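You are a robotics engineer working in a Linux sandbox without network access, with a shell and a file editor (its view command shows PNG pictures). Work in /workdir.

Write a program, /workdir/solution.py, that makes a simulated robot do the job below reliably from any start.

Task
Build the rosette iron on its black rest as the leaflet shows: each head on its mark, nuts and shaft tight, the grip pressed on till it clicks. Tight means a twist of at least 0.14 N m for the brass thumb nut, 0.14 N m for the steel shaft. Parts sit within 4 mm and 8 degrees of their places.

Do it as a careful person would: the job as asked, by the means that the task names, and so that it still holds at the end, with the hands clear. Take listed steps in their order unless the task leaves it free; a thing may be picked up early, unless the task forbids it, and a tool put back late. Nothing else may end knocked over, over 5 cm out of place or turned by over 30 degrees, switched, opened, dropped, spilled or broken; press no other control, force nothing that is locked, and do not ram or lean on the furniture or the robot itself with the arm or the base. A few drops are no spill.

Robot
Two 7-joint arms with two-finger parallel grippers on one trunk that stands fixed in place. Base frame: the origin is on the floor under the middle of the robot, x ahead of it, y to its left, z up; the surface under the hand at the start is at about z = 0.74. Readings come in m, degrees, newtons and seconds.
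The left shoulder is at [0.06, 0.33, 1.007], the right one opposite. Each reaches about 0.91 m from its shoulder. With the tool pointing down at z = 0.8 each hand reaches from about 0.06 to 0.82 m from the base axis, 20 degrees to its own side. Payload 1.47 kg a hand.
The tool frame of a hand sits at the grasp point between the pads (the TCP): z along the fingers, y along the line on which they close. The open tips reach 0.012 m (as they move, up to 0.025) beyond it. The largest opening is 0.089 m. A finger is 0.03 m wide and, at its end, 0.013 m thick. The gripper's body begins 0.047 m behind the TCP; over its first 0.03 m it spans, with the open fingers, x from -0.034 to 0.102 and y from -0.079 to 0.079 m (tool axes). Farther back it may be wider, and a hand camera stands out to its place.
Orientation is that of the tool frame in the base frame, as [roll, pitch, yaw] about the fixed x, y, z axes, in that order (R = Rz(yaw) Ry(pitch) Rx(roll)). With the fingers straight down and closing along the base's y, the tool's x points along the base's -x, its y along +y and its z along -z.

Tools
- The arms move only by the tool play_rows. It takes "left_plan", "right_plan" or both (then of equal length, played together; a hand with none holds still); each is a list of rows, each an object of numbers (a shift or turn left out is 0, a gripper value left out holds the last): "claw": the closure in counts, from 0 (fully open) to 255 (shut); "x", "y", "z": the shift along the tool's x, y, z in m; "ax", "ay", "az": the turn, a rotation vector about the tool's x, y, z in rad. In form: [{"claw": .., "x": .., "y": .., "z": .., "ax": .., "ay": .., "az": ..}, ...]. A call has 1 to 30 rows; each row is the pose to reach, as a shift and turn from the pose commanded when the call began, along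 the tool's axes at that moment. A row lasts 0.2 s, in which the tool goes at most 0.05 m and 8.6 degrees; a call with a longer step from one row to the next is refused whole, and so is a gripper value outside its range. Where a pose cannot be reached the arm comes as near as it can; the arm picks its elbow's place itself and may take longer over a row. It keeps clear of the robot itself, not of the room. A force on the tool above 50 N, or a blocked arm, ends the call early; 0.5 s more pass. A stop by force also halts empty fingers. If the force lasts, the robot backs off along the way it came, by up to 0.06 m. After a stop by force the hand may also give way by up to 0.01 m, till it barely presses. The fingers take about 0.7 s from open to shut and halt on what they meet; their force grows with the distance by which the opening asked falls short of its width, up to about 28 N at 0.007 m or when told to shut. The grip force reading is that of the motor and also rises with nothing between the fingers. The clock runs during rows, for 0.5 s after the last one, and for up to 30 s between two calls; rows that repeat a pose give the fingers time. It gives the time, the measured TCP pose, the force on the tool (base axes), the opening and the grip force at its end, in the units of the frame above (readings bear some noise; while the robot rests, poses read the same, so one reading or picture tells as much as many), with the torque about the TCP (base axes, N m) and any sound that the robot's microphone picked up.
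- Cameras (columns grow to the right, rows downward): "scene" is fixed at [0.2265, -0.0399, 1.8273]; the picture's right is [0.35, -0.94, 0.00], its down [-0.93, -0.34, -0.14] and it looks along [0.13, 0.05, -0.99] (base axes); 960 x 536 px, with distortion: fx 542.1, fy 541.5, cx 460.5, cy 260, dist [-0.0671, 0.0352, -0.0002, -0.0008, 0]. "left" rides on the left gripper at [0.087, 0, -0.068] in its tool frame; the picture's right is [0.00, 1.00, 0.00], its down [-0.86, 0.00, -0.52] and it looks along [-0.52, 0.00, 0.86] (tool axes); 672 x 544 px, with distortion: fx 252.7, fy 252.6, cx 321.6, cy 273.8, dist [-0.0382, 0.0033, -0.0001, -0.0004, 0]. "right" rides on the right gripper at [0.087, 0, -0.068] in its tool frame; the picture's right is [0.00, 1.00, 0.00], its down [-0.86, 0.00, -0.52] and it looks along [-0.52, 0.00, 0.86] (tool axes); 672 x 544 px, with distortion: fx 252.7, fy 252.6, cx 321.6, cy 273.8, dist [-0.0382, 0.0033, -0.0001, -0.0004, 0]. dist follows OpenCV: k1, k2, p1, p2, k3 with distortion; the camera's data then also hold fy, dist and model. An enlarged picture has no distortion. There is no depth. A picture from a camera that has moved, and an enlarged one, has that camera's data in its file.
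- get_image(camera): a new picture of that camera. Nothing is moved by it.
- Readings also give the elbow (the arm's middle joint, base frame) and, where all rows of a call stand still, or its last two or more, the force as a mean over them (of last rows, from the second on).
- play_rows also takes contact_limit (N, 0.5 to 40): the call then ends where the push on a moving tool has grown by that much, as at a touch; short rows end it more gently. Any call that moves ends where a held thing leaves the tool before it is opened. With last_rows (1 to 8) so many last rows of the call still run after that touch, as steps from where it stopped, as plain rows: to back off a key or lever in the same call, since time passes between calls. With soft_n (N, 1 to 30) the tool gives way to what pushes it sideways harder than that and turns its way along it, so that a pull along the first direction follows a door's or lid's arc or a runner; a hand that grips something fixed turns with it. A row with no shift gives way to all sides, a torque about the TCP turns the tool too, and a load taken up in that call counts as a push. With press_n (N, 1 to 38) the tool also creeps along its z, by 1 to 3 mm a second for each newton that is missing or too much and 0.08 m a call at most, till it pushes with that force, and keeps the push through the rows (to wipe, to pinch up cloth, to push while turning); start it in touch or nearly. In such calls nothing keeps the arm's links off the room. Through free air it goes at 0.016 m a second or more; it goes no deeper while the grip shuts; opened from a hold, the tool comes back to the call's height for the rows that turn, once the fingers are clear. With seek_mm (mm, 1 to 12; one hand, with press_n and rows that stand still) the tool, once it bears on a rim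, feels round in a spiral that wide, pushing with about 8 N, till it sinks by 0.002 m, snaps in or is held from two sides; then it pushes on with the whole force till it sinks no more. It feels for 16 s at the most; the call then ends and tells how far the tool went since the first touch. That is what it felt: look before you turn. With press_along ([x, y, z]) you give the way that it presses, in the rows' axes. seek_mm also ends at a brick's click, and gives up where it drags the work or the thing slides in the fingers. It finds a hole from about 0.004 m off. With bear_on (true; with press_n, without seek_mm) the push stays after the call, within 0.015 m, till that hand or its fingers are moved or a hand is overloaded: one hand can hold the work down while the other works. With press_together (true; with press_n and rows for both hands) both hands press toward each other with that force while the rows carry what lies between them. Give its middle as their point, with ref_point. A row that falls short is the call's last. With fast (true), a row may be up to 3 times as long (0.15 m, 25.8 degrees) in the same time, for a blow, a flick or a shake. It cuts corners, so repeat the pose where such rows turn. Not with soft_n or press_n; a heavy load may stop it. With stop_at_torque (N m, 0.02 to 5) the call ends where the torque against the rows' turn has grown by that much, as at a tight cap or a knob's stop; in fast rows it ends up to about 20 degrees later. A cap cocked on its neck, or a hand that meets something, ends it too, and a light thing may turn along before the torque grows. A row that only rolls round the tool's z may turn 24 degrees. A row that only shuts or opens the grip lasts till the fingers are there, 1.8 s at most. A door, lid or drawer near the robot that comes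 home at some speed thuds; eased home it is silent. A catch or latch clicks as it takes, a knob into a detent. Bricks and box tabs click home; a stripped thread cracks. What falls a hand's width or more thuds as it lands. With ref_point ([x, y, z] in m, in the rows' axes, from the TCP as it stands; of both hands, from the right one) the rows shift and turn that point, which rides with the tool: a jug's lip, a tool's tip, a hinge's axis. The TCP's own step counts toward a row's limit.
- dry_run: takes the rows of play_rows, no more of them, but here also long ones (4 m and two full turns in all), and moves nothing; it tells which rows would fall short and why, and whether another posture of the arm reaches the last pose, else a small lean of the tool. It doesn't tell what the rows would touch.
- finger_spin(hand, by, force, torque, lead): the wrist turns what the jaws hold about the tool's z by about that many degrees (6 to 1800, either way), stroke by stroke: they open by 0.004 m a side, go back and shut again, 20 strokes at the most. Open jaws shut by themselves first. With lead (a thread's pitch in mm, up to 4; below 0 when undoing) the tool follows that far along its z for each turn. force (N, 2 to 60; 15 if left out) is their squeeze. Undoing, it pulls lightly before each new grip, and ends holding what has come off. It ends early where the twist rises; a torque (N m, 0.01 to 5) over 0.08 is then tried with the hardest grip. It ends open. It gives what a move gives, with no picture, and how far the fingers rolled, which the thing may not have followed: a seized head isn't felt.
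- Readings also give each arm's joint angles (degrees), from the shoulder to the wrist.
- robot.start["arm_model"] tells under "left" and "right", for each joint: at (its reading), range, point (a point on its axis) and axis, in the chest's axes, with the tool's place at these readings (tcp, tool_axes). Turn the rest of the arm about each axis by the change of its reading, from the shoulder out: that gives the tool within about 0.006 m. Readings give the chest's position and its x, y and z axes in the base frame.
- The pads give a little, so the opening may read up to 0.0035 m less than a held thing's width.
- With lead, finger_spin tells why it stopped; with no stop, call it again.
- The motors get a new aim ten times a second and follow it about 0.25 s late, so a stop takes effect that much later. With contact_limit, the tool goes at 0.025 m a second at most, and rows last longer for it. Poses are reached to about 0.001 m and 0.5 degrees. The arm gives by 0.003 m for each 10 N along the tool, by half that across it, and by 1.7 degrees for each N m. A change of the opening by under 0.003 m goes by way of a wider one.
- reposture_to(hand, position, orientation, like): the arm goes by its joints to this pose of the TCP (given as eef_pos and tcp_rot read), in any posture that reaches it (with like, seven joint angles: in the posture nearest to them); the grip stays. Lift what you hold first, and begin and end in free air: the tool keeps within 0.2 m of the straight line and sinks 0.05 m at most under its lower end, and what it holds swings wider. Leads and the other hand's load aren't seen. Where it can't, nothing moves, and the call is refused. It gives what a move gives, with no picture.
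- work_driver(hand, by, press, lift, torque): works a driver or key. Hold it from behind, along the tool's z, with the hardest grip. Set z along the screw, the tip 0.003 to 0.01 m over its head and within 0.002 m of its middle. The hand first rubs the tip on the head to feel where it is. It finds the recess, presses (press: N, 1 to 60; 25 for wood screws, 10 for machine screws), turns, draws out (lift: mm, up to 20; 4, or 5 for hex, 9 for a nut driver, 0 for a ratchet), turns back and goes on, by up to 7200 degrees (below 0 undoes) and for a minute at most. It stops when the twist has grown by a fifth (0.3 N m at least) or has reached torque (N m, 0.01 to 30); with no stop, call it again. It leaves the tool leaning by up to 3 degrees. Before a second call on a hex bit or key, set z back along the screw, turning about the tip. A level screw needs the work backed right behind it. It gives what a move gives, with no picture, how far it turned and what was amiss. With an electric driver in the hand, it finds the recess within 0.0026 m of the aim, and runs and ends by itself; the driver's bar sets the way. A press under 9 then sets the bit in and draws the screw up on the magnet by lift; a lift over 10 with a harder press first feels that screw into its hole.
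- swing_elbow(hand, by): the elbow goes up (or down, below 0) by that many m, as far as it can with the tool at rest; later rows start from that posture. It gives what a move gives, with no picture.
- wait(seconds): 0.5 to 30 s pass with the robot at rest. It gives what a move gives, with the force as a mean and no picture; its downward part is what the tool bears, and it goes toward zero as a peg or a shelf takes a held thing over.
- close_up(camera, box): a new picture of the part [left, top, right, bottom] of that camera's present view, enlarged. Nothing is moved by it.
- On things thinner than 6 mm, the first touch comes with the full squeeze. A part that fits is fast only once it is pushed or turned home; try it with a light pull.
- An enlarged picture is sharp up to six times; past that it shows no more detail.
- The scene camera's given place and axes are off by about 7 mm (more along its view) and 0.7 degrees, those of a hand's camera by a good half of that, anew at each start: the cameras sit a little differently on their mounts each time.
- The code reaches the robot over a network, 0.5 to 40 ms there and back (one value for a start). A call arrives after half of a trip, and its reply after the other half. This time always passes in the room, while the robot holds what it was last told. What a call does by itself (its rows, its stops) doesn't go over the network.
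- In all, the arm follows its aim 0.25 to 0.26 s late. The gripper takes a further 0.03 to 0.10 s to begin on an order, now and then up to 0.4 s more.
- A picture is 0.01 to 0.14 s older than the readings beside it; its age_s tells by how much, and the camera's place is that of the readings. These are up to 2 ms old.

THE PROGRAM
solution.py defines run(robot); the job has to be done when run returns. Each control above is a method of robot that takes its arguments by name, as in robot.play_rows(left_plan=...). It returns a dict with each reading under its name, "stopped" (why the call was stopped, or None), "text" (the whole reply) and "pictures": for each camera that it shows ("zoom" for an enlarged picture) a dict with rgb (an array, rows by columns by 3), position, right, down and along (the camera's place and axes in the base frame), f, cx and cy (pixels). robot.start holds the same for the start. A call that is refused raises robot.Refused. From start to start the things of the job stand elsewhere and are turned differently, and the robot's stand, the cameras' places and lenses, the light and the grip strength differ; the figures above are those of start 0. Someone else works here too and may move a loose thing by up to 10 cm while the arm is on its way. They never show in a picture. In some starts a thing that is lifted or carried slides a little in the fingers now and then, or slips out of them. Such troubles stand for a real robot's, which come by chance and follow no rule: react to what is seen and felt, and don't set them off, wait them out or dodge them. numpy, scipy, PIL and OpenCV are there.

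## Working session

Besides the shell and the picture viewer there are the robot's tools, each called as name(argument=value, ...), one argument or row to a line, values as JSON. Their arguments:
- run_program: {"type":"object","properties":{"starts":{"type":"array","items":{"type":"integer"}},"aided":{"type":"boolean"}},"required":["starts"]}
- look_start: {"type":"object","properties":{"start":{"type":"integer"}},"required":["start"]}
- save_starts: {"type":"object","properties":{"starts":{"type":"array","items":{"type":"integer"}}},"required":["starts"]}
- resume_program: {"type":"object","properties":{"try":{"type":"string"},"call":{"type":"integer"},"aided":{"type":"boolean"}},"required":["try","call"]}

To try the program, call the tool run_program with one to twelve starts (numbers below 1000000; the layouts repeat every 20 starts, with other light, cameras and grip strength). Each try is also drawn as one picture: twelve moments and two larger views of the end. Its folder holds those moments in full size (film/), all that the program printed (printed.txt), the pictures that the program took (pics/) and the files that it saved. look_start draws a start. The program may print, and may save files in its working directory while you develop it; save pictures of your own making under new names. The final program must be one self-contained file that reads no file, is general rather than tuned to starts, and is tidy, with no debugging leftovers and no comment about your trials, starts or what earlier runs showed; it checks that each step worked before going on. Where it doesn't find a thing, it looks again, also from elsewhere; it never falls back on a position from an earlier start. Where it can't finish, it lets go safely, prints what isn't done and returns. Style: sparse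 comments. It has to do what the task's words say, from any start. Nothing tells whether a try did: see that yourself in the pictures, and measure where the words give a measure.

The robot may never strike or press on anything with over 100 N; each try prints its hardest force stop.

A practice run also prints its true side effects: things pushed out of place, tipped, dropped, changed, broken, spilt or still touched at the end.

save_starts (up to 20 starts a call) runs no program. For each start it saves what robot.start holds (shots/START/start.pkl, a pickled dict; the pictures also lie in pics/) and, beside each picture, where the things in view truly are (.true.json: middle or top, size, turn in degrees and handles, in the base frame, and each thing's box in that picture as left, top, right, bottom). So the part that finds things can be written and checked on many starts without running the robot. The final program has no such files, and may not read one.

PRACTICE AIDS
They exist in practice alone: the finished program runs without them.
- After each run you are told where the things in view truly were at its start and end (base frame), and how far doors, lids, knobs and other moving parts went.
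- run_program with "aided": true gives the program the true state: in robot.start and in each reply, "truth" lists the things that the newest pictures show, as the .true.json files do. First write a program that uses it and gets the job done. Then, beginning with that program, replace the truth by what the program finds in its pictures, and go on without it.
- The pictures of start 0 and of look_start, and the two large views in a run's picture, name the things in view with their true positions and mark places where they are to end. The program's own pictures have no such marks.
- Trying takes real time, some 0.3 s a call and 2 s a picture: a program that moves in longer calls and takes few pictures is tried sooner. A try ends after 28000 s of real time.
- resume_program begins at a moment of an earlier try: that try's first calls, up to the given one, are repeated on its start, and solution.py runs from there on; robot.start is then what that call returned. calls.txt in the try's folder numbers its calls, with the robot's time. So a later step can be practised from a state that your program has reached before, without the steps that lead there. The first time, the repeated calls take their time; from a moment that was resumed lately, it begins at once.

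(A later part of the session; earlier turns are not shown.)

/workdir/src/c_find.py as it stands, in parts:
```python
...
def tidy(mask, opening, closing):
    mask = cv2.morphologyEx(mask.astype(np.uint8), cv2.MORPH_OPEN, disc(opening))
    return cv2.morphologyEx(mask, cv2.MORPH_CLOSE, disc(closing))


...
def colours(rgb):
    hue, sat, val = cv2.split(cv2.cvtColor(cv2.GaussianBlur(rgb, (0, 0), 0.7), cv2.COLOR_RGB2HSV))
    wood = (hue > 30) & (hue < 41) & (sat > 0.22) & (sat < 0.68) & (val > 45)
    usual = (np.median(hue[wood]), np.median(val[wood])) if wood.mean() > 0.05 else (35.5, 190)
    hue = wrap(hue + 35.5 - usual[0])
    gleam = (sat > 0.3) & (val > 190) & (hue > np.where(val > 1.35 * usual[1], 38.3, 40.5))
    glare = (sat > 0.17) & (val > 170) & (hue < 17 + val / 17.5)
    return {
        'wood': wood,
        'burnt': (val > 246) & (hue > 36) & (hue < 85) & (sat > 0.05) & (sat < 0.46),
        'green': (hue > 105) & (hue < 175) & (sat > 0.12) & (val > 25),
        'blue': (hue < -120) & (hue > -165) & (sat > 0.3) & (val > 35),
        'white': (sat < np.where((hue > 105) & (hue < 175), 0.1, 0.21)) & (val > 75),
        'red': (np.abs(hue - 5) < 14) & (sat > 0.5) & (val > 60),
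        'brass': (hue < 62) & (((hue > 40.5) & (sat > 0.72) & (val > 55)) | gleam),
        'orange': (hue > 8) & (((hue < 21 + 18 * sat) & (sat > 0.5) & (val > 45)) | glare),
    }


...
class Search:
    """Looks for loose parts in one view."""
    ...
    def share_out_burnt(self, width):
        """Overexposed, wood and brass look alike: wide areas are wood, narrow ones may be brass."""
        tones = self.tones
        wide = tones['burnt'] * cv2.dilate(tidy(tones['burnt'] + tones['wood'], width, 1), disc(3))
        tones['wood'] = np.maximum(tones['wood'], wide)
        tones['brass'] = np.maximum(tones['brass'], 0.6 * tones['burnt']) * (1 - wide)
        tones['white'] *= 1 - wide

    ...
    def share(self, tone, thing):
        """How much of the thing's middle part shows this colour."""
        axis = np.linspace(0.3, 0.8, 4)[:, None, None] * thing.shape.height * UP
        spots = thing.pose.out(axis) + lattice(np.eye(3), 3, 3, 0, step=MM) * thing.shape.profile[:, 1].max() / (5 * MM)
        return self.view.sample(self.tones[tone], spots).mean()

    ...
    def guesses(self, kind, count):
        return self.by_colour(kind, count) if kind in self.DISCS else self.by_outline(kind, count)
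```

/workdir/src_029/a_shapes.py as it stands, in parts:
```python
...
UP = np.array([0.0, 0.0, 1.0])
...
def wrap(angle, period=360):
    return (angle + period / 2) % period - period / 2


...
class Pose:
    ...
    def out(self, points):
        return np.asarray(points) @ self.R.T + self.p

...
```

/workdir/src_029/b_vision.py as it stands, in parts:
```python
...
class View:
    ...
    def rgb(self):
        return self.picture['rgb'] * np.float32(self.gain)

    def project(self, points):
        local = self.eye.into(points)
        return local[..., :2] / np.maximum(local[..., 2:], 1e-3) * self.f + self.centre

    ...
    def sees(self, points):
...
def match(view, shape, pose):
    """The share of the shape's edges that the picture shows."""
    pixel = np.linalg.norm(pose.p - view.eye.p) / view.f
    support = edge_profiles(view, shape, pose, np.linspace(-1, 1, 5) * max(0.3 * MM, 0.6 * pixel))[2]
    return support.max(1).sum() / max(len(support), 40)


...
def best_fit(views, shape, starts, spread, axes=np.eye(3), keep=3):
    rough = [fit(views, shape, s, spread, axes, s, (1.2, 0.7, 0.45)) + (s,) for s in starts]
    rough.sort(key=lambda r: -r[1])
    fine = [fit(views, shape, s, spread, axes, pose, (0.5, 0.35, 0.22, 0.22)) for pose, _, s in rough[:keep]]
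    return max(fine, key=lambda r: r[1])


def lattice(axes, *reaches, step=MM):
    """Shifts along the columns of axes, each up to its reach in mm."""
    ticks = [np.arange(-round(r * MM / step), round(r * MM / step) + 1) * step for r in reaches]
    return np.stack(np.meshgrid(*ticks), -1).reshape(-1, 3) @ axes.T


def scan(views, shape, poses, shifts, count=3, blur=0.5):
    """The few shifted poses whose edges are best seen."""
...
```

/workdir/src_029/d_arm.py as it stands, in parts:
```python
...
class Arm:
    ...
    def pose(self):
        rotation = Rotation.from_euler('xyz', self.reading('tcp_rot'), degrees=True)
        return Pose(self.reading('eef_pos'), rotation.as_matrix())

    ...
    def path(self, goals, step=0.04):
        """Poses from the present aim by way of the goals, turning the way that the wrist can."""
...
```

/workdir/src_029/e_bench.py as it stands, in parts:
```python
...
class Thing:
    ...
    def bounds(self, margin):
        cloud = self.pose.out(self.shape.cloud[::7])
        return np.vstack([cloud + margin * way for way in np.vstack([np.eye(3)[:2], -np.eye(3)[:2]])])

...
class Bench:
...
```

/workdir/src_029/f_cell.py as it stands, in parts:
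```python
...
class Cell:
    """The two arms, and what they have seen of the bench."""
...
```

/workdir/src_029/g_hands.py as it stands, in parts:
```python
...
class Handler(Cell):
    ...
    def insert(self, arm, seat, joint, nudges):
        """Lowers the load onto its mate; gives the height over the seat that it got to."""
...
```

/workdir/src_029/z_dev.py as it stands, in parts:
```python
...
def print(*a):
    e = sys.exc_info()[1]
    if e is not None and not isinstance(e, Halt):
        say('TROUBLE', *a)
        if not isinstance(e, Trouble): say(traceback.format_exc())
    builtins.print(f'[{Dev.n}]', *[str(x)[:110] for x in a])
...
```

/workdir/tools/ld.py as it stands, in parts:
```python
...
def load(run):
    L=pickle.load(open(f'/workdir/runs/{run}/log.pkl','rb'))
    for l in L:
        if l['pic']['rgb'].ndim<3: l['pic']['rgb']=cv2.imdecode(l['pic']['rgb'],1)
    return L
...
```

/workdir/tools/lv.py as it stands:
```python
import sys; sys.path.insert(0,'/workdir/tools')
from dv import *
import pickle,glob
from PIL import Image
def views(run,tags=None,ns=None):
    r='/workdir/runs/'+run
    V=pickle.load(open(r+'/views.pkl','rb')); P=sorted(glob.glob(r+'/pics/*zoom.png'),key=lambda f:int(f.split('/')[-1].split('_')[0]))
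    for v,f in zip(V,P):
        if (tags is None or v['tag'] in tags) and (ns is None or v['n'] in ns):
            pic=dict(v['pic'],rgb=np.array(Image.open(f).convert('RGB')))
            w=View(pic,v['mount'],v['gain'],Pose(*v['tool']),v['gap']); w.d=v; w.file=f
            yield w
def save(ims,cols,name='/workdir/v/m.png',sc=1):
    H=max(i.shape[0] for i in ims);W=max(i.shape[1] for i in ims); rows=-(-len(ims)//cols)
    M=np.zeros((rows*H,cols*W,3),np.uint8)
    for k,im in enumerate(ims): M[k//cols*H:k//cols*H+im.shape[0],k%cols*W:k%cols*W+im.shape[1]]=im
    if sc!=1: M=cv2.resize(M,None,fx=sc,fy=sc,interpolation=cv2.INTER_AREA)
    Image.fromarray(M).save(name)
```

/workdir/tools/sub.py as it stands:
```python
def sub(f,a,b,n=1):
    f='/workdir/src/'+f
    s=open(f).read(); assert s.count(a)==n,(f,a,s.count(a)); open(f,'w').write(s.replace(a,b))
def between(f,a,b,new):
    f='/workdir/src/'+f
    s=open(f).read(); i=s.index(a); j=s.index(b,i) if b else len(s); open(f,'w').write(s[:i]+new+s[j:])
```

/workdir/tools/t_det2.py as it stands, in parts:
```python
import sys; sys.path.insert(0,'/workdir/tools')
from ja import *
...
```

View /workdir/v/m.png

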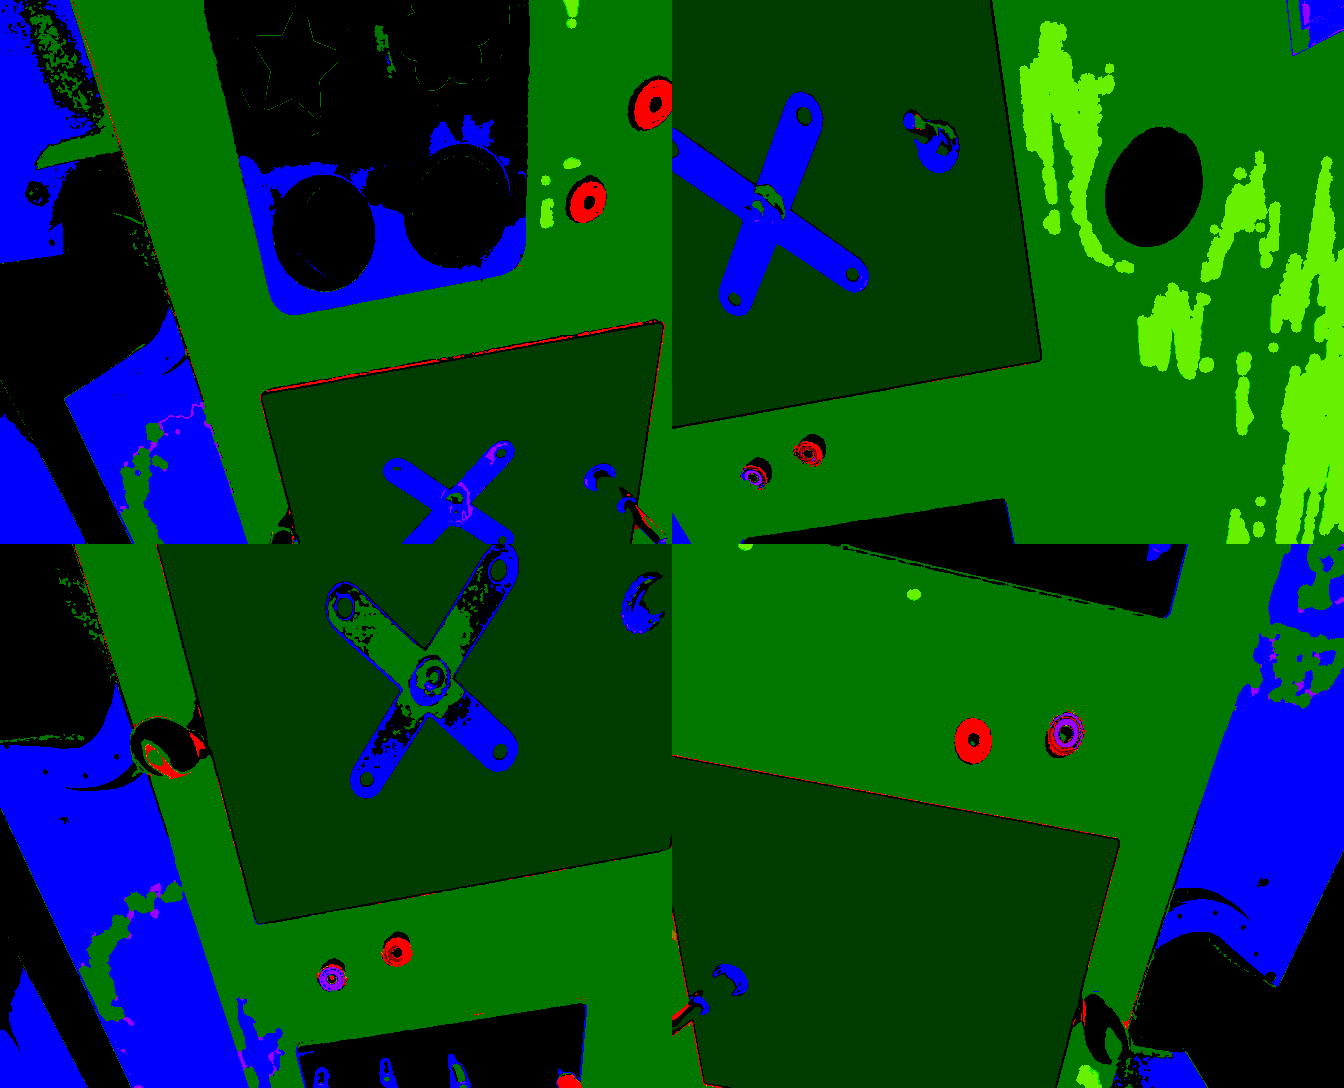

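```bash
cd /workdir; cat > /tmp/e.py <<'E'
import sys; sys.path.insert(0,'/workdir/tools')
from sub import *
sub('c_find.py',"tidy(tones['burnt'] + tones['wood'], width, 1)","tidy(tones['burnt'] + tones['wood'] > 0, width, 1)")
E
python3 /tmp/e.py
(timeout 550 python3 tools/t_det2.py 0 all '02[248]' &  timeout 550 python3 tools/t_det2.py 1 all '02[248]'; wait); timeout 60 python3 tools/t_det3.py
```

```text
cross hits 65 low [1.85, 1.86, 1.87, 1.87] median 2.03 | miss 0 | false [] 0
flower hits 49 low [1.3, 1.31, 1.35, 1.45] median 1.6 | miss 0 | false [] 0
wheel hits 55 low [1.35, 1.4, 1.45, 1.48] median 1.67 | miss 0 | false [] 0
star hits 74 low [1.17, 1.2, 1.26, 1.27] median 1.56 | miss 0 | false [] 0
heart hits 65 low [1.25, 1.27, 1.28, 1.3] median 1.61 | miss 0 | false [] 0
guard hits 37 low [1.24, 1.26, 1.29, 1.49] median 1.75 | miss 0 | false [] 0
grip hits 43 low [1.15, 1.16, 1.17, 1.17] median 1.45 | miss 0 | false [] 0
shaft hits 51 low [1.2, 1.24, 1.24, 1.25] median 1.41 | miss 1 | false [] 0
nut hits 248 low [1.28, 1.32, 1.46, 1.52] median 2.0 | miss 8 | false [1.26] 1
10
```

```bash
cd /workdir; diff src_029/c_find.py src/c_find.py
```

```text
76a77
>         'burnt': (val > 246) & (hue > 36) & (hue < 85) & (sat > 0.05) & (sat < 0.46),
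140a142
>         self.share_out_burnt(0.8 * width)
155a158,165
> 
>     def share_out_burnt(self, width):
>         """Overexposed, wood and brass look alike: wide areas are wood, narrow ones may be brass."""
>         tones = self.tones
>         wide = tones['burnt'] * cv2.dilate(tidy(tones['burnt'] + tones['wood'] > 0, width, 1), disc(3))
>         tones['wood'] = np.maximum(tones['wood'], wide)
>         tones['brass'] = np.maximum(tones['brass'], 0.6 * tones['burnt']) * (1 - wide)
>         tones['white'] *= 1 - wide
```

View /workdir/v/m.png

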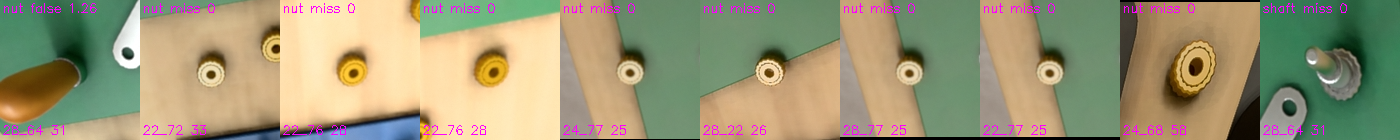

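```bash
cd /workdir; cat > /tmp/a2.py <<'E'
import sys; sys.path.insert(0,'/workdir/tools')
from ja import *
ims=[]
for run,n in (('022_start76',28),('024_start77',25),('028_start22',26),('022_start72',33)):
    V=pickle.load(open(f'/workdir/runs/{run}/views.pkl','rb')); rest=Pose(*[v for v in V if v['rest']][-1]['rest'])
    for w in views(run,['look_over'],[n]):
        c=Cell.__new__(Cell); c.bench=Bench(rest); s=Search(w,c.bench); T=s.tones
        print(run,w.gain,[g.p[:2].round(3).tolist() for g in s.guesses('nut',12)])
        for t in w.d['truth']:
            if 'nut' in t['name']:
                th=Thing('nut',Pose(np.array(t['centre'])-UP*0.006))
                if not w.sees(th.bounds(0.008)).all(): continue
                th.pose=best_fit([w],th.shape,scan([w],th.shape,[th.pose],lattice(np.eye(3),4,4,0),2),(6,6,.5,.01,.01,6))[0]
                u=w.project(th.pose.out([[0.006,0,0.012],[0,0.006,0.012],[0.03,0,0],[0,0.03,0]])).astype(int)
                print('  ',np.round(t['centre'],3),'match',round(match(w,th.shape,th.pose)/0.26,2),'brass',round(s.share('brass',th),2),'orange',round(s.share('orange',th),2),[w.rgb[min(b,543),min(a,671)].round().tolist() for a,b in u])
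        ims+= [w.picture['rgb'],np.uint8(np.dstack([T['brass']*255,T['wood']*120+T['green']*60,T['white']*255]))]
save(ims,4,sc=0.7)
E
timeout 300 python3 /tmp/a2.py
```

```text
022_start76 [1.    0.999 0.973] [[0.368, -0.294]]
   [ 0.559 -0.328  0.746] match 2.03 brass 0.22 orange 0.15 [[255.0, 198.0, 49.0], [248.0, 193.0, 45.0], [255.0, 228.0, 174.0], [255.0, 232.0, 177.0]]
   [ 0.613 -0.29   0.746] match 1.96 brass 0.16 orange 0.16 [[233.0, 175.0, 29.0], [227.0, 172.0, 29.0], [255.0, 227.0, 171.0], [117.0, 185.0, 126.0]]
   [ 0.369 -0.296  0.746] match 1.48 brass 0.43 orange 0.08 [[255.0, 247.0, 188.0], [255.0, 245.0, 182.0], [253.0, 228.0, 178.0], [255.0, 234.0, 181.0]]
024_start77 [1.    1.014 1.009] [[0.615, -0.184]]
   [ 0.613 -0.184  0.754] match 1.55 brass 0.84 orange 0.1 [[153.0, 115.0, 7.0], [147.0, 110.0, 8.0], [189.0, 157.0, 108.0], [53.0, 104.0, 63.0]]
   [ 0.348 -0.2    0.754] match 1.98 brass 0.06 orange 0.01 [[234.0, 219.0, 182.0], [221.0, 204.0, 160.0], [112.0, 143.0, 112.0], [104.0, 141.0, 107.0]]
028_start22 [1.    1.043 1.065] [[0.636, -0.359]]
   [ 0.527 -0.4    0.754] match 1.95 brass 0.19 orange 0.0 [[244.0, 223.0, 183.0], [248.0, 230.0, 192.0], [183.0, 156.0, 115.0], [112.0, 149.0, 117.0]]
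   [ 0.636 -0.358  0.754] match 2.36 brass 0.85 orange 0.0 [[200.0, 155.0, 26.0], [208.0, 164.0, 38.0], [198.0, 166.0, 120.0], [81.0, 124.0, 88.0]]
022_start72 [1.    0.979 0.965] [[0.44, -0.307], [0.57, -0.445], [0.334, -0.161]]
   [ 0.391 -0.318  0.746] match 1.92 brass 0.25 orange 0.0 [[238.0, 218.0, 174.0], [235.0, 212.0, 168.0], [202.0, 169.0, 127.0], [210.0, 181.0, 136.0]]
   [ 0.441 -0.306  0.746] match 1.91 brass 0.67 orange 0.1 [[232.0, 191.0, 95.0], [228.0, 190.0, 100.0], [202.0, 166.0, 121.0], [173.0, 146.0, 109.0]]
```

View /workdir/v/m.png

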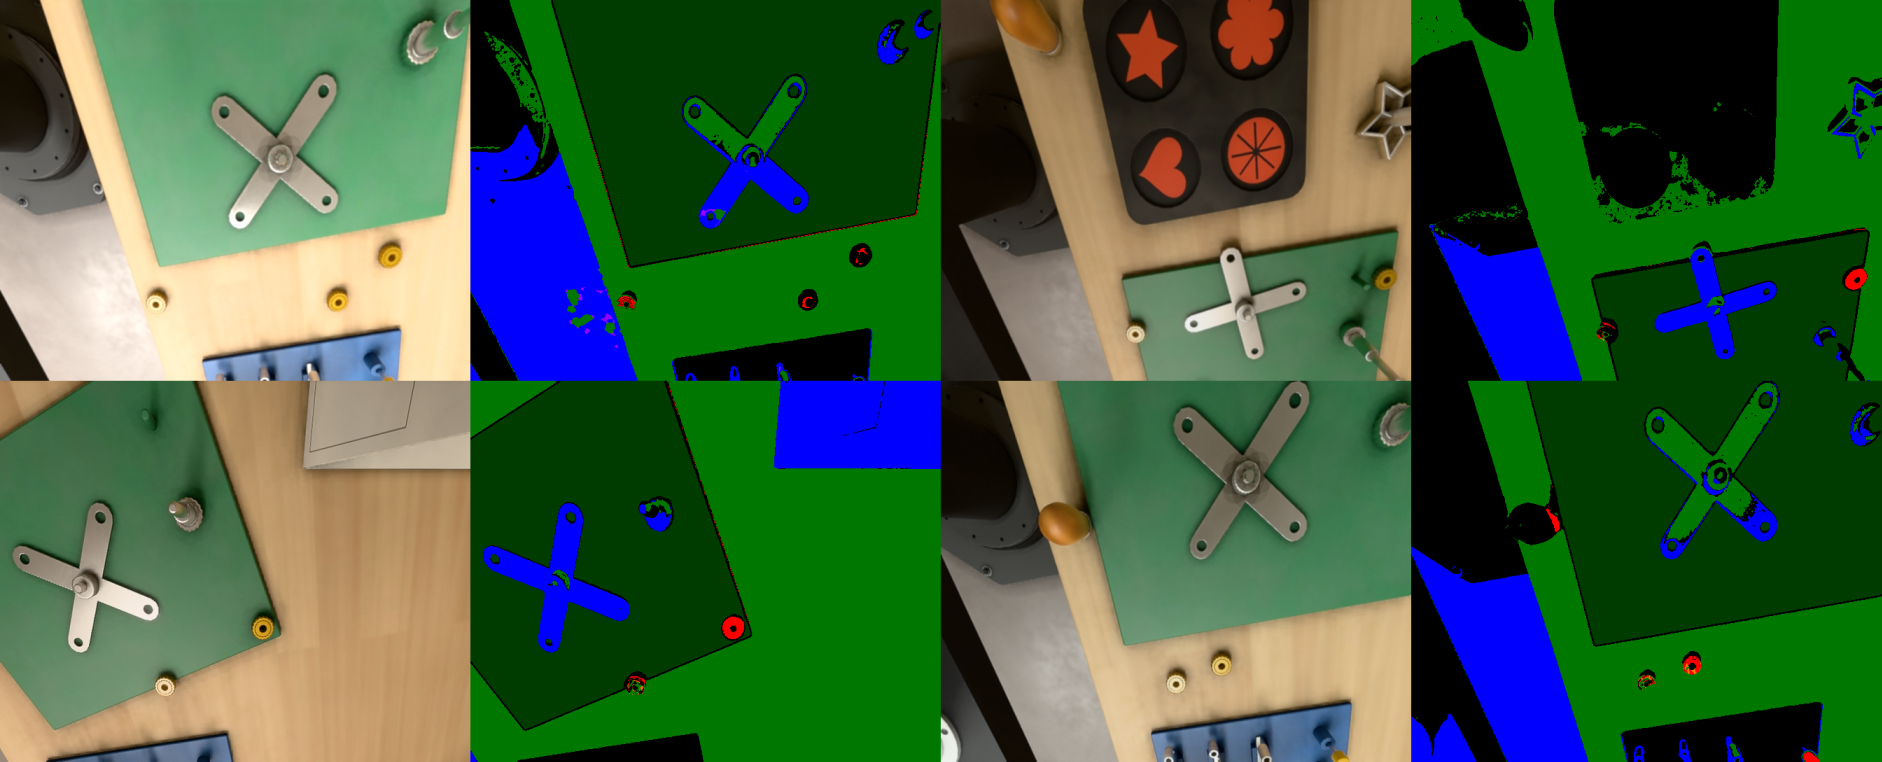

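```bash
cd /workdir; cat > /tmp/e.py <<'E'
import sys; sys.path.insert(0,'/workdir/tools')
from sub import *
sub('c_find.py',"""    usual = (np.median(hue[wood]), np.median(val[wood])) if wood.mean() > 0.05 else (35.5, 190)
    hue = wrap(hue + 35.5 - usual[0])
    gleam = (sat > 0.3) & (val > 190) & (hue > np.where(val > 1.35 * usual[1], 38.3, 40.5))
""","""    unclipped = wood & (val < 250)
    usual = np.median(val[wood]) if wood.mean() > 0.05 else 190
    hue = wrap(hue + 35.5 - (np.median(hue[unclipped]) if unclipped.mean() > 0.05 else 35.5))
    gleam = (sat > np.where(val > 1.15 * usual, 0.18, 0.3)) & (val > 190)
    gleam &= hue > np.where(val > 1.35 * usual, 38.3, 40.5)
""")
E
python3 /tmp/e.py; timeout 200 python3 /tmp/a2.py | cut -c1-150
(timeout 500 python3 tools/t_det2.py 0 all '02[2478]' &  timeout 500 python3 tools/t_det2.py 1 all '02[2478]'; wait); timeout 60 python3 tools/t_det3.py
```

```text
022_start76 [1.    0.999 0.973] [[0.612, -0.288], [0.56, -0.326], [0.37, -0.294]]
   [ 0.559 -0.328  0.746] match 2.03 brass 0.83 orange 0.1 [[255.0, 198.0, 49.0], [248.0, 193.0, 45.0], [255.0, 228.0, 174.0], [255.0, 232.0, 177.0]]
   [ 0.613 -0.29   0.746] match 1.96 brass 0.81 orange 0.12 [[233.0, 175.0, 29.0], [227.0, 172.0, 29.0], [255.0, 227.0, 171.0], [117.0, 185.0, 126.0]]
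   [ 0.369 -0.296  0.746] match 1.48 brass 0.54 orange 0.07 [[255.0, 247.0, 188.0], [255.0, 245.0, 182.0], [253.0, 228.0, 178.0], [255.0, 234.0, 181.0
024_start77 [1.    1.014 1.009] [[0.615, -0.184], [0.347, -0.202]]
   [ 0.613 -0.184  0.754] match 1.55 brass 0.84 orange 0.1 [[153.0, 115.0, 7.0], [147.0, 110.0, 8.0], [189.0, 157.0, 108.0], [53.0, 104.0, 63.0]]
   [ 0.348 -0.2    0.754] match 1.98 brass 0.68 orange 0.01 [[234.0, 219.0, 182.0], [221.0, 204.0, 160.0], [112.0, 143.0, 112.0], [104.0, 141.0, 107.0
028_start22 [1.    1.043 1.065] [[0.636, -0.359], [0.526, -0.399]]
   [ 0.527 -0.4    0.754] match 1.95 brass 0.61 orange 0.0 [[244.0, 223.0, 183.0], [248.0, 230.0, 192.0], [183.0, 156.0, 115.0], [112.0, 149.0, 117.0]
   [ 0.636 -0.358  0.754] match 2.36 brass 0.85 orange 0.0 [[200.0, 155.0, 26.0], [208.0, 164.0, 38.0], [198.0, 166.0, 120.0], [81.0, 124.0, 88.0]]
022_start72 [1.    0.979 0.965] [[0.44, -0.307], [0.57, -0.445], [0.39, -0.317], [0.334, -0.161]]
   [ 0.391 -0.318  0.746] match 1.92 brass 0.33 orange 0.0 [[238.0, 218.0, 174.0], [235.0, 212.0, 168.0], [202.0, 169.0, 127.0], [210.0, 181.0, 136.0]
   [ 0.441 -0.306  0.746] match 1.91 brass 0.67 orange 0.1 [[232.0, 191.0, 95.0], [228.0, 190.0, 100.0], [202.0, 166.0, 121.0], [173.0, 146.0, 109.0]]
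cross hits 97 low [1.85, 1.86, 1.87, 1.87] median 2.03 | miss 0 | false [] 0
flower hits 76 low [1.3, 1.31, 1.32, 1.35] median 1.6 | miss 0 | false [] 0
wheel hits 82 low [1.35, 1.4, 1.41, 1.45] median 1.67 | miss 0 | false [] 0
star hits 108 low [1.08, 1.17, 1.2, 1.22] median 1.54 | miss 0 | false [] 0
heart hits 100 low [1.25, 1.27, 1.28, 1.3] median 1.59 | miss 0 | false [] 0
guard hits 56 low [1.24, 1.26, 1.29, 1.34] median 1.75 | miss 0 | false [] 0
grip hits 71 low [1.13, 1.15, 1.16, 1.17] median 1.45 | miss 0 | false [] 0
shaft hits 70 low [1.2, 1.2, 1.21, 1.21] median 1.38 | miss 2 | false [] 0
nut hits 385 low [1.28, 1.32, 1.46, 1.52] median 2.0 | miss 4 | false [1.26, 1.24, 1.22, 1.1] 4
10
```

View /workdir/v/m.png

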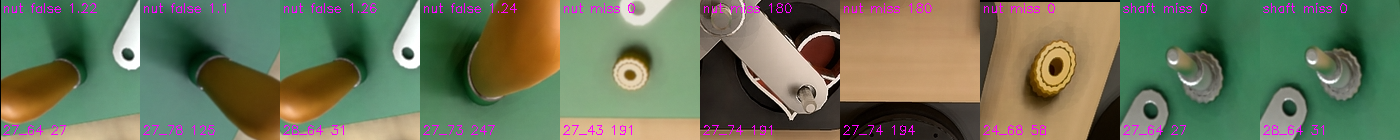

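```bash
cd /workdir; cat tools/tr.sh tools/ev.sh tools/t_hold.py; grep -n TROUBLE runs/029_start81/trace.txt | cut -c1-170 | head -40
```

```text
#!/bin/bash
# tr.sh run from to [width]
awk -v a=$2 -v b=$3 '{n=substr($1,2)+0; if(n>=a&&n<=b)print}' /workdir/runs/$1/trace.txt | grep -v "  look \(left\|right\)" | sed 's/; the commanded pose is now the measured one//; s/play_rows//; s/contact_limit/cl/; s/stopped in row/stop/; s/(left hand)//; s/(right hand)//; s/   */ /g' | cut -c1-${4:-210}
#!/bin/bash
# ev.sh run from to : events only
/workdir/tools/tr.sh $1 $2 $3 400 | grep -v "^\[[0-9 ]*\] [lr] " | grep -v " prior \| stock \|insert at" | cut -c1-${4:-170}
import sys,os; sys.path.insert(0,'/workdir/tools')
from lv import *
np.set_printoptions(precision=1,suppress=True,linewidth=200)
out=[]
for run in sorted(os.listdir('/workdir/runs')):
    if int(run[:3])<19 or not os.path.exists(f'/workdir/runs/{run}/views.pkl'): continue
    if int(run[:3])%2!=int(sys.argv[1]): continue
    for w in views(run,['present']):
        if not w.d['load'] or not w.d['truth']: continue
        k,p,R=w.d['load']; hold=Pose(p,R); sh=SHAPES[k]; axes=w.tool.R
        T=[t for t in w.d['truth'] if k in t['name']]
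        if not T: continue
        g=w.tool*hold; mid=lambda q:q.out([0,0,sh.height/2])
        t=np.array(min(T,key=lambda t:np.linalg.norm(mid(g)-t['centre']))['centre'])
        a,sa=fit([w],sh,g,(0.8,0.5,0.4,0.5,0.7,2),axes)
        d=(mid(a)-mid(g))@axes*1e3
        row=[run,w.d['n'],k,d,sa,(t-mid(g))@axes*1e3]
        if np.linalg.norm(d)>1.0:
            b,sb=fit([w],sh,g,(0.6,0.5,4,0.5,0.7,2),axes)
            print(run,w.d['n'],k,'a',d,round(sa,3),'b',(mid(b)-mid(g))@axes*1e3,round(sb,3),round(sb/max(sa,1e-3),2),'true',row[-1],flush=True)
        out.append(row)
pickle.dump(out,open(f'/tmp/hold{sys.argv[1]}.pkl','wb'))
135:[99 164] TROUBLE the wheel head on its mark: the wheel does not sit in its place
274:[183 327] TROUBLE a nut on the flower head: the fingers met something beside the nut
472:[331 662] TROUBLE a nut on the wheel head: the nut is not where it was
661:[472 984] TROUBLE the shaft on the cross: the shaft has shifted in the fingers
721:[509 1053] TROUBLE the shaft on the cross: the shaft does not sit in its place
744:[523 1097] TROUBLE the shaft on the cross: the shaft is not where it was
788:[550 1203] TROUBLE the shaft on the cross: the shaft is not where it was
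908:[621 1486] TROUBLE the shaft on the cross: the shaft is not where it was
966:[656 1627] TROUBLE the shaft on the cross: the left arm did not get through: stopped in row 10 (left hand): the arm was blocked (hand on something outside); the comma
1014:[687 1713] TROUBLE the shaft on the cross: the shaft is not where it was
1053:[709 1799] TROUBLE the shaft on the cross: the shaft is not where it was
1068:[717 1831] TROUBLE the shaft on the cross: the shaft is not where it was
1148:[764 2002] TROUBLE the shaft on the cross: the shaft is not where it was
1187:[786 2074] TROUBLE the shaft on the cross: the shaft is not where it was
1229:[811 2156] TROUBLE the shaft on the cross: the shaft is not where it was
1270:[835 2250] TROUBLE the shaft on the cross: the shaft is not where it was
1311:[859 2337] TROUBLE the shaft on the cross: the shaft is not where it was
```

```bash
cd /workdir; tools/tr.sh 029_start81 455 523 230; grep -n "hold\|prior\|TROUBLE" runs/029_start89/trace.txt | cut -c1-150 | head -30
```

```text
[455 951] r 2 [460.8 100. 828.2] [-180.0, -0.1, -103.0] F [-0.1, 0.0, -0.1] Mz -0.03 gap 0.0311 q [19, 36, 33, 97, -24, 54, 165] 
[456 953] r 7 [461.1 100.5 827.8] [179.9, -0.2, 4.8] F [-0.3, 0.6, 0.9] Mz 0.02 gap 0.0311 q [6, 45, 53, 96, -41, 60, 67] 
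[457 958] r 29 {'stop_at_torque': 0.2} [461.3 99.2 827.3] [180.0, -0.3, -53.9] F [-0.2, 0.7, 0.7] Mz -0.07 gap 0.0213 q [13, 39, 42, 96, -31, 56, 120] stop 18 : the torque grew by the amount asked
[458 959] r 2 [461.2 99.2 827.2] [179.9, -0.3, -53.9] F [-0.3, 0.8, 0.4] Mz -0.02 gap 0.0312 q [13, 39, 42, 96, -31, 56, 120] 
[459 963] r 16 {'stop_at_torque': 0.2} [460.4 100.5 826.1] [179.9, 0.0, -79.3] F [0.8, -1.2, 0.7] Mz -0.08 gap 0.0203 q [17, 37, 36, 97, -26, 55, 143] stop 13 : the torque grew by the amount asked
[460 964] r 2 [460.2 100.8 826.2] [179.9, 0.0, -79.3] F [-0.6, 0.3, 0.2] Mz 0.01 gap 0.03 q [17, 37, 36, 97, -26, 55, 143] 
[461 964] HEAD heart r 0.1 []
[462 966] r 4 [459.5 100.8 857.5] [179.9, 0.0, -79.3] F [-0.1, 0.3, -0.3] Mz -0.03 gap 0.03 q [17, 34, 37, 96, -24, 58, 141] 
[462 966] DONE heart nut cpu 151
[462 966] STEP place shaft
[463 969] r 9 [609.8 -40.6 998. ] [-179.8, 0.0, -89.7] F [0.6, -0.1, -0.6] Mz 0.02 gap 0.03 q [6, 34, 34, 70, -18, 81, 127] 
[464 969] stock None 0 guard 0.474 -0.176 t0 1.68, grip 0.678 -0.262 t3 1.54, shaft 0.611 -0.081 t0 1.31
[465 972] r 6 [611.4 -80.5 881. ] [-179.8, 0.1, -90.2] F [-0.7, 0.5, -0.7] Mz 0.0 gap 0.0354 q [-1, 34, 33, 89, -20, 62, 127] 
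[466 972] measure shaft [610.8 -81.5 748.3] yaw 0.0 tilt 0.0 score 0.44 
[467 974] r 3 [611.9 -81.2 884.2] [-179.8, 0.1, -90.2] F [0.2, -0.1, 0.1] Mz -0.01 gap 0.0354 q [-1, 34, 33, 89, -20, 62, 126] 
[468 978] r 19 {'cl': 4} [609.8 -81.5 811.9] [-179.9, 0.0, -89.7] F [0.5, 0.5, 0.0] Mz -0.03 gap 0.0354 q [1, 39, 29, 93, -23, 54, 128] 
[469 980] r 1 [609.6 -81.7 811.8] [-179.9, 0.0, -89.7] F [-0.1, -0.5, 1.2] Mz 0.0 gap 0.013 q [1, 39, 29, 93, -23, 54, 128] 
[469 980] picked right shaft [-0.2 -0. 63.5] yaw -89.7 tilt 180.0 lean 0
[470 983] r 13 [500.2 139.6 924. ] [179.9, 0.2, -59.7] F [0.4, -1.0, -2.5] Mz 0.01 gap 0.0075 q [22, 43, 39, 71, -26, 75, 120] 
[471 984] r 3 [500.1 139.6 924. ] [179.9, 0.2, -59.7] F [0.8, -1.1, -2.9] Mz 0.01 gap 0.0075 q [22, 43, 39, 71, -26, 75, 120] 
[472 984] prior [-0.2 -0. 63.5] yaw -89.7 tilt 180.0
[472 984] hold shaft [-0.1 0.5 69.9] yaw -89.6 tilt 179.3 score 0.71 
[472 984] locate cross False [500.4 141. 794.9] yaw 0.2 tilt 0.0 score 0.02 
[472 984] TROUBLE the shaft on the cross: the shaft has shifted in the fingers
[473 986] r 1 [500.1 139.6 923.9] [179.9, 0.3, -59.7] F [0.4, -1.2, -4.1] Mz 0.01 gap 0.0075 q [22, 43, 39, 71, -26, 75, 120] 
[474 991] r 10 [475.4 -58.6 869.1] [179.8, 0.2, -57.0] F [0.3, -0.2, -1.5] Mz 0.0 gap 0.007 q [-11, 17, 46, 119, -16, 51, 101] 
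[475 991] prior [-0.1 0.5 69.9] yaw -89.6 tilt 179.3
[475 991] hold shaft [ 9.7 -0.5 113.5] yaw -88.4 tilt 170.6 score 0.66 
[476 996] r 7 [478.2 -68. 912.5] [179.8, 9.3, -56.9] F [-0.7, 0.9, -0.9] Mz -0.01 gap 0.007 q [-17, 12, 48, 116, 0, 56, 87] 
[477 996] prior [ 9.7 -0.5 113.5] yaw -88.4 tilt 170.6
[477 996] hold shaft [ 4.1 -0.9 121.7] yaw -88.7 tilt 177.8 score 1.21 
[478 1000] r 5 [473.8 -61.1 920. ] [179.9, 2.2, -56.9] F [-0.1, -0.1, -0.2] Mz -0.02 gap 0.007 q [-13, 11, 48, 116, -7, 57, 94] 
[479 1000] prior [ 4.1 -0.9 121.7] yaw -88.7 tilt 177.8
[479 1000] hold shaft [ 4. -0.9 121.6] yaw -88.7 tilt 177.8 score 1.20 
[480 1007] r 30 {'cl': 3} [473.7 -60.8 869. ] [-180.0, 2.2, -56.9] F [0.0, 0.6, -0.3] Mz 0.01 gap 0.007 q [-12, 16, 47, 120, -13, 50, 99] stop 29 : TOUCH got
[481 1008] r 1 [473. -61.7 868.9] [-180.0, 2.2, -56.9] F [0.1, 0.3, -0.4] Mz 0.01 gap 0.0248 q [-12, 16, 47, 120, -13, 50, 98] 
[482 1009] r 4 [475.1 -62.4 897.4] [-180.0, 2.2, -56.9] F [-0.8, 0.5, 0.4] Mz 0.0 gap 0.0248 q [-14, 13, 48, 118, -9, 54, 96] 
[482 1009] released shaft [474.1 -59.8 747.3] yaw 31.8 tilt 0.5 lean 2
[482 1009] STEP place shaft
[483 1011] r 5 [444.7 -32.9 999.9] [-180.0, -0.1, -43.2] F [0.0, 0.4, 0.6] Mz 0.02 gap 0.0248 q [-13, 3, 52, 109, -3, 69, 83] 
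[484 1011] stock None 0 guard 0.474 -0.177 t0 1.86, grip 0.678 -0.262 t3 1.54, shaft 0.474 -0.061 t0 1.26
[485 1014] r 6 [473.2 -61. 884.6] [-180.0, -0.1, -43.2] F [0.8, -0.1, 0.5] Mz 0.01 gap 0.0355 q [-11, 14, 46, 119, -13, 52, 86] 
[486 1014] measure shaft [474.1 -61.2 748.2] yaw 31.8 tilt 0.0 score 0.43 
[487 1016] r 3 [473.4 -61.1 885.8] [-180.0, -0.1, -43.2] F [0.6, -0.1, 1.7] Mz -0.01 gap 0.0355 q [-11, 14, 47, 119, -13, 52, 86] 
[488 1021] r 19 {'cl': 4} [475.3 -61. 810.7] [-180.0, -0.1, -43.2] F [0.0, 0.3, 0.1] Mz 0.01 gap 0.0355 q [-6, 23, 40, 122, -22, 43, 92] 
[489 1022] r 1 [475.2 -61.1 810.8] [179.9, -0.1, -43.2] F [-0.5, 0.4, 0.4] Mz -0.05 gap 0.013 q [-6, 23, 40, 122, -22, 43, 92] 
[489 1022] picked right shaft [-0.9 -0.4 62.6] yaw -75.0 tilt 179.9 lean 0
[490 1025] r 12 [501.3 139.8 921.3] [180.0, 0.1, -29.9] F [-0.7, 0.7, -1.4] Mz 0.02 gap 0.013 q [22, 44, 40, 71, -28, 75, 91] 
[491 1025] prior [-0.9 -0.4 62.6] yaw -75.0 tilt 179.9
[491 1025] hold shaft [-1.2 -0.1 62.6] yaw -75.0 tilt 179.7 score 1.07 
[491 1025] locate cross False [500.4 141. 794.9] yaw 0.2 tilt 0.0 score 0.03 
[491 1025] insert at [500.4 141. 812.9] yaw 45.0 tilt 0.0
[492 1027] r 3 [501.4 139.9 921.9] [-179.9, 0.1, -29.9] F [0.6, -0.2, -0.1] Mz -0.03 gap 0.013 q [22, 44, 40, 71, -27, 75, 91] 
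[493 1031] r 24 {'cl': 3} [502.7 140.9 890.2] [-179.9, 0.0, -30.0] F [1.0, 0.9, 0.6] Mz 0.03 gap 0.013 q [21, 46, 41, 73, -30, 71, 92] stop 19 : TOUCH got
[494 1032] r 8 {'cl': 4} [502.6 140.9 890.1] [-179.6, 0.0, -30.0] F [-0.2, 0.1, -0.3] Mz -0.01 gap 0.013 q [20, 46, 41, 74, -30, 71, 92] stop 4 : TOUCH got
[495 1034] r 8 {'cl': 5} [502.6 140.9 889.9] [-179.4, 0.2, -30.0] F [1.2, 1.0, 0.0] Mz 0.0 gap 0.013 q [20, 45, 41, 74, -29, 70, 92] stop 4 : TOUCH got
[496 1035] r 1 [500.9 140.5 892.6] [-179.6, 0.3, -30.0] F [0.2, -0.6, -0.6] Mz 0.04 gap 0.013 q [20, 45, 41, 74, -29, 71, 92] 
[496 1035] inserted shaft 14.4
[497 1036] r 1 [501.2 141.1 899.8] [-179.6, 0.3, -30.0] F [-0.4, 0.8, -0.7] Mz 0.01 gap 0.013 q [20, 45, 41, 73, -29, 72, 92] 
[498 1037] r 3 [501.2 141.3 921. ] [-179.8, 0.3, -30.0] F [0.0, 0.3, -1.0] Mz 0.02 gap 0.013 q [21, 44, 41, 71, -28, 75, 91] 
[499 1037] prior [-1.2 -0.1 62.6] yaw -75.0 tilt 179.7
[499 1037] hold shaft [-1. -0.2 62.6] yaw -75.0 tilt 179.6 score 1.11 
[499 1037] locate cross False [500.4 141. 794.9] yaw 0.2 tilt 0.0 score 0.03 
[499 1037] insert at [500.4 141. 812.9] yaw 45.0 tilt 0.0
[500 1039] r 3 [501.2 141.2 920.8] [-179.8, 0.3, -30.0] F [-0.7, 0.4, -1.0] Mz -0.03 gap 0.013 q [21, 44, 41, 71, -28, 75, 91] 
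[501 1043] r 23 {'cl': 3} [502.5 139.9 890.2] [-179.7, 0.3, -30.0] F [-0.1, 0.6, -0.5] Mz -0.02 gap 0.013 q [21, 45, 40, 74, -28, 70, 91] stop 19 : TOUCH got
[502 1044] r 8 {'cl': 4} [501.6 140. 890.6] [-179.9, 0.3, -30.0] F [0.8, 0.5, 0.5] Mz 0.01 gap 0.013 q [21, 45, 40, 74, -28, 71, 91] stop 4 : TOUCH got
[503 1046] r 8 {'cl': 5} [501.2 139.9 889.3] [-180.0, 0.3, -30.0] F [-1.1, 0.6, -0.6] Mz -0.03 gap 0.013 q [21, 45, 40, 74, -28, 71, 91] stop 4 : TOUCH got
[504 1046] r 1 [501.1 140.1 893.5] [-179.9, 0.3, -30.0] F [0.8, 0.4, -0.3] Mz -0.01 gap 0.013 q [21, 45, 40, 74, -28, 71, 91] 
[505 1047] r 3 [502.5 140.1 892.9] [-179.9, 0.3, -30.0] F [0.1, -0.5, -1.2] Mz -0.02 gap 0.013 q [21, 45, 39, 73, -28, 71, 91] 
[506 1050] r 9 {'cl': 3} [503.4 140.5 879.1] [-179.9, 0.2, -30.0] F [0.6, 0.3, -0.1] Mz -0.01 gap 0.013 q [21, 46, 39, 74, -28, 69, 91] stop 9 : TOUCH got
[506 1050] inserted shaft 3.6
[507 1051] r 1 [502.5 139.8 879.1] [-179.9, 0.2, -30.0] F [0.2, 0.1, 0.0] Mz -0.01 gap 0.025 q [21, 46, 39, 75, -28, 69, 91] 
[508 1053] r 6 [502.9 140. 965.3] [-179.9, 0.2, -30.0] F [0.0, 0.1, 0.1] Mz -0.01 gap 0.025 q [24, 42, 39, 64, -25, 81, 89] 
[508 1053] released shaft [502.5 141.4 816.5] yaw 45.0 tilt 0.2 lean 0
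[509 1053] TROUBLE the shaft on the cross: the shaft does not sit in its place
[509 1053] STEP place shaft
[510 1057] r 15 [ 419.7 -335.4 1039.9] [180.0, 0.2, -0.1] F [0.7, -0.6, -0.1] Mz -0.02 gap 0.025 q [-23, -24, 18, 127, 8, 76, -8] 
[511 1060] l 11 [ 469.1 158.6 1069.3] [-179.9, -0.3, -29.7] F [-0.4, 0.3, 0.2] Mz 0.02 gap 0.0311 q [8, -7, 13, 108, 2, 79, -8] 
[512 1062] l 3 [ 469.1 158.8 1069.3] [-179.9, -0.3, -29.7] F [-0.2, 0.3, 0.7] Mz 0.02 gap 0.0311 q [8, -7, 13, 108, 2, 79, -8] 
[513 1063] l 3 [ 470.2 162.2 1071.1] [179.7, 0.3, -29.7] F [-0.5, 0.2, 0.7] Mz -0.02 gap 0.0311 q [8, -7, 13, 107, 2, 80, -9] 
[514 1063] stock None 0 guard 0.474 -0.177 t0 1.86, grip 0.678 -0.262 t3 1.54
[515 1065] l 4 [ 481.3 156.2 1011.8] [-179.8, 0.0, -30.1] F [0.2, 1.0, -0.3] Mz -0.01 gap 0.0311 q [8, -4, 14, 114, 1, 70, -8] 
[516 1066] l 3 [ 481.3 156.2 1011.9] [-179.8, 0.0, -30.1] F [-0.1, 0.6, 0.0] Mz 0.02 gap 0.0311 q [8, -4, 14, 114, 1, 70, -8] 
[517 1066] stock shaft 3 
[517 1066] LOST shaft truth [] known []
[518 1080] l 6 [472.2 90.7 912.8] [-179.8, 0.1, -30.1] F [-0.8, -1.1, -0.5] Mz -0.03 gap 0.0311 q [13, 5, 18, 121, -2, 55, 2] 
[519 1082] l 3 [472.2 90.8 912.9] [-179.8, 0.0, -30.1] F [0.2, -0.4, -1.0] Mz 0.01 gap 0.0311 q [13, 5, 18, 121, -2, 55, 2] 
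[520 1082] stock shaft 3 
[520 1082] LOST shaft truth [] known []
[521 1096] l 5 [382.1 112.8 913.1] [180.0, 0.0, -29.8] F [-0.1, -0.2, 0.4] Mz 0.0 gap 0.0311 q [15, -12, 19, 139, 5, 53, 0] 
[522 1097] l 3 [382.2 112.7 913.1] [180.0, 0.0, -29.8] F [0.3, -0.9, 0.1] Mz 0.03 gap 0.0311 q [15, -12, 19, 139, 5, 53, 0] 
[523 1097] stock shaft 3 
[523 1097] LOST shaft truth [] known []
[523 1097] TROUBLE the shaft on the cross: the shaft is not where it was
[523 1097] STEP place shaft
72:[57 95]   prior [ 0.1  0.  45.2] yaw -105.1 tilt 179.8
73:[57 95] TROUBLE the flower head on its mark: the flower does not lie in the fingers as it was taken
76:[59 99] TROUBLE the flower head on its mark: the flower slipped
127:[87 247] TROUBLE the flower head on its mark: the flower is not where it was
144:[95 295] TROUBLE the flower head on its mark: the flower is not where it was
161:[103 344] TROUBLE the flower head on its mark: the flower is not where it was
179:[112 393] TROUBLE the flower head on its mark: the flower is not where it was
196:[120 441] TROUBLE the flower head on its mark: the flower is not where it was
213:[128 485] TROUBLE the flower head on its mark: the flower is not where it was
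231:[137 530] TROUBLE the flower head on its mark: the flower is not where it was
249:[146 575] TROUBLE the flower head on its mark: the flower is not where it was
267:[157 618]   prior [-39.8   0.   13.5] yaw -106.9 tilt 72.2
268:[157 618]   hold flower [-40.6  -0.2  13.5] yaw -107.9 tilt 71.9 score 0.67 
370:[220 886]   prior [31.   0.  28.8] yaw 118.5 tilt 108.1
371:[220 886]   hold flower [30.7 -0.6 29.1] yaw 117.7 tilt 107.7 score 1.31 
394:[236 920]   prior [ 0.8  0.  44.9] yaw -15.0 tilt 179.8
395:[236 920]   hold flower [ 0.4 -0.5 45.2] yaw -15.0 tilt 179.9 score 1.09 
420:[251 951]   prior [ 0.  -0.3 45.4] yaw -15.0 tilt 179.9
421:[251 951]   hold wheel [-0.5 -0.4 45.6] yaw -15.0 tilt 179.7 score 1.24 
432:[259 962]   prior [-0.5 -0.4 45.6] yaw -15.0 tilt 179.7
433:[259 962]   hold wheel [-0.5 -0.4 45.7] yaw -15.0 tilt 179.5 score 1.23 
459:[275 992]   prior [-0.5 -0.5 46.2] yaw -59.8 tilt 179.8
460:[275 992]   hold star [-0.9 -0.5 46.4] yaw -59.6 tilt 179.8 score 1.28 
486:[291 1022]   prior [ 0.  -0.5 44.5] yaw -0.0 tilt 179.9
487:[291 1022]   hold heart [-0.4 -0.5 44.7] yaw -0.1 tilt 179.9 score 1.05 
512:[306 1048]   prior [ 0.2 -0.5 30.6] yaw -179.9 tilt 179.8
513:[306 1048]   hold cross [ 0.3 -0.5 30.5] yaw -179.8 tilt 179.7 score 1.31 
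546:[325 1091]   prior [ 0.6 -0.5 27. ] yaw -180.0 tilt 180.0
547:[325 1091]   hold nut [ 1.3 -0.5 27.2] yaw -180.0 tilt 179.2 score 1.35 
622:[383 1229]   prior [ 0.4 -0.  26.6] yaw 30.1 tilt 179.9
```

```bash
cd /workdir; grep -n TROUBLE runs/029_start90/trace.txt | cut -c1-170 | head -20; cat runs/029_start90/printed.txt | tail -3; echo; cat runs/02[2-9]_*/trace.txt | grep TROUBLE | sed 's/.*: the/the/' | cut -c1-60 | sed 's/flower\|wheel\|star\|heart/HEAD/' | sort | uniq -c | sort -rn
```

```text
156:[110 190] TROUBLE the heart head on its mark: the left arm cannot reach [0.52 0.33 0.92]
165:[116 209] TROUBLE the heart head on its mark: the left arm cannot reach [0.52 0.33 0.92]
175:[123 228] TROUBLE the heart head on its mark: the left arm cannot reach [0.52 0.33 0.92]
185:[130 249] TROUBLE the heart head on its mark: the left arm cannot reach [0.52 0.33 0.92]
196:[138 269] TROUBLE the heart head on its mark: the left arm cannot reach [0.52 0.33 0.92]
206:[145 289] TROUBLE the heart head on its mark: the left arm cannot reach [0.52 0.33 0.92]
216:[152 309] TROUBLE the heart head on its mark: the left arm cannot reach [0.52 0.33 0.92]
237:[165 415] TROUBLE the heart head on its mark: the heart is not where it was
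[165] the heart head on its mark: the heart is not where it was
[558] The iron is built.
[558] t 1318.7 calls 558 cpu 343

     21 the HEAD is not where it was
     14 the left arm did not get through: it fell short
     13 the nut slipped
     12 the shaft is not where it was
     11 the nut is not where it was
      8 the right hand cannot get at the nut
      8 the left hand cannot get at the nut
      8 the fingers met something beside the nut
      7 the right hand cannot get at the guard
      7 the left arm cannot reach [0.52 0.33 0.92]
      6 the nut was not found
      6 the cross slipped
      4 the left hand has no room or reach there
      4 the guard slipped
      3 the shaft slipped
      3 the right hand has no room or reach there
      3 the grip is not where it was
      2 the fingers missed the nut
      2 the arm was blocked (forearm on something outside); the comm
      2 the HEAD slipped
      2 the HEAD does not lie in the fingers as it was taken
      1 the shaft has shifted in the fingers
      1 the shaft does not sit in its place
      1 the nut did not go on
      1 the left hand cannot get at the guard
      1 the guard could not be taken upright
      1 the grip slipped
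      1 the cross is not where it was
      1 the cross does not lie in the fingers as it was taken
      1 the arm was blocked (hand on something outside); the command
      1 the HEAD does not sit in its place
      1 [703 1490] TROUBLE the guard on the shaft: something is in t
      1 [698 1478] TROUBLE the guard on the shaft: something is in t
      1 [693 1465] TROUBLE the guard on the shaft: something is in t
      1 [686 1451] TROUBLE the guard on the shaft: something is in t
      1 [68 120] TROUBLE jam 2 the left arm fell short
      1 [58 100] TROUBLE jam 1 the left arm did not get through: it 
      1 [52 86] TROUBLE jam 0 the left arm fell short
```

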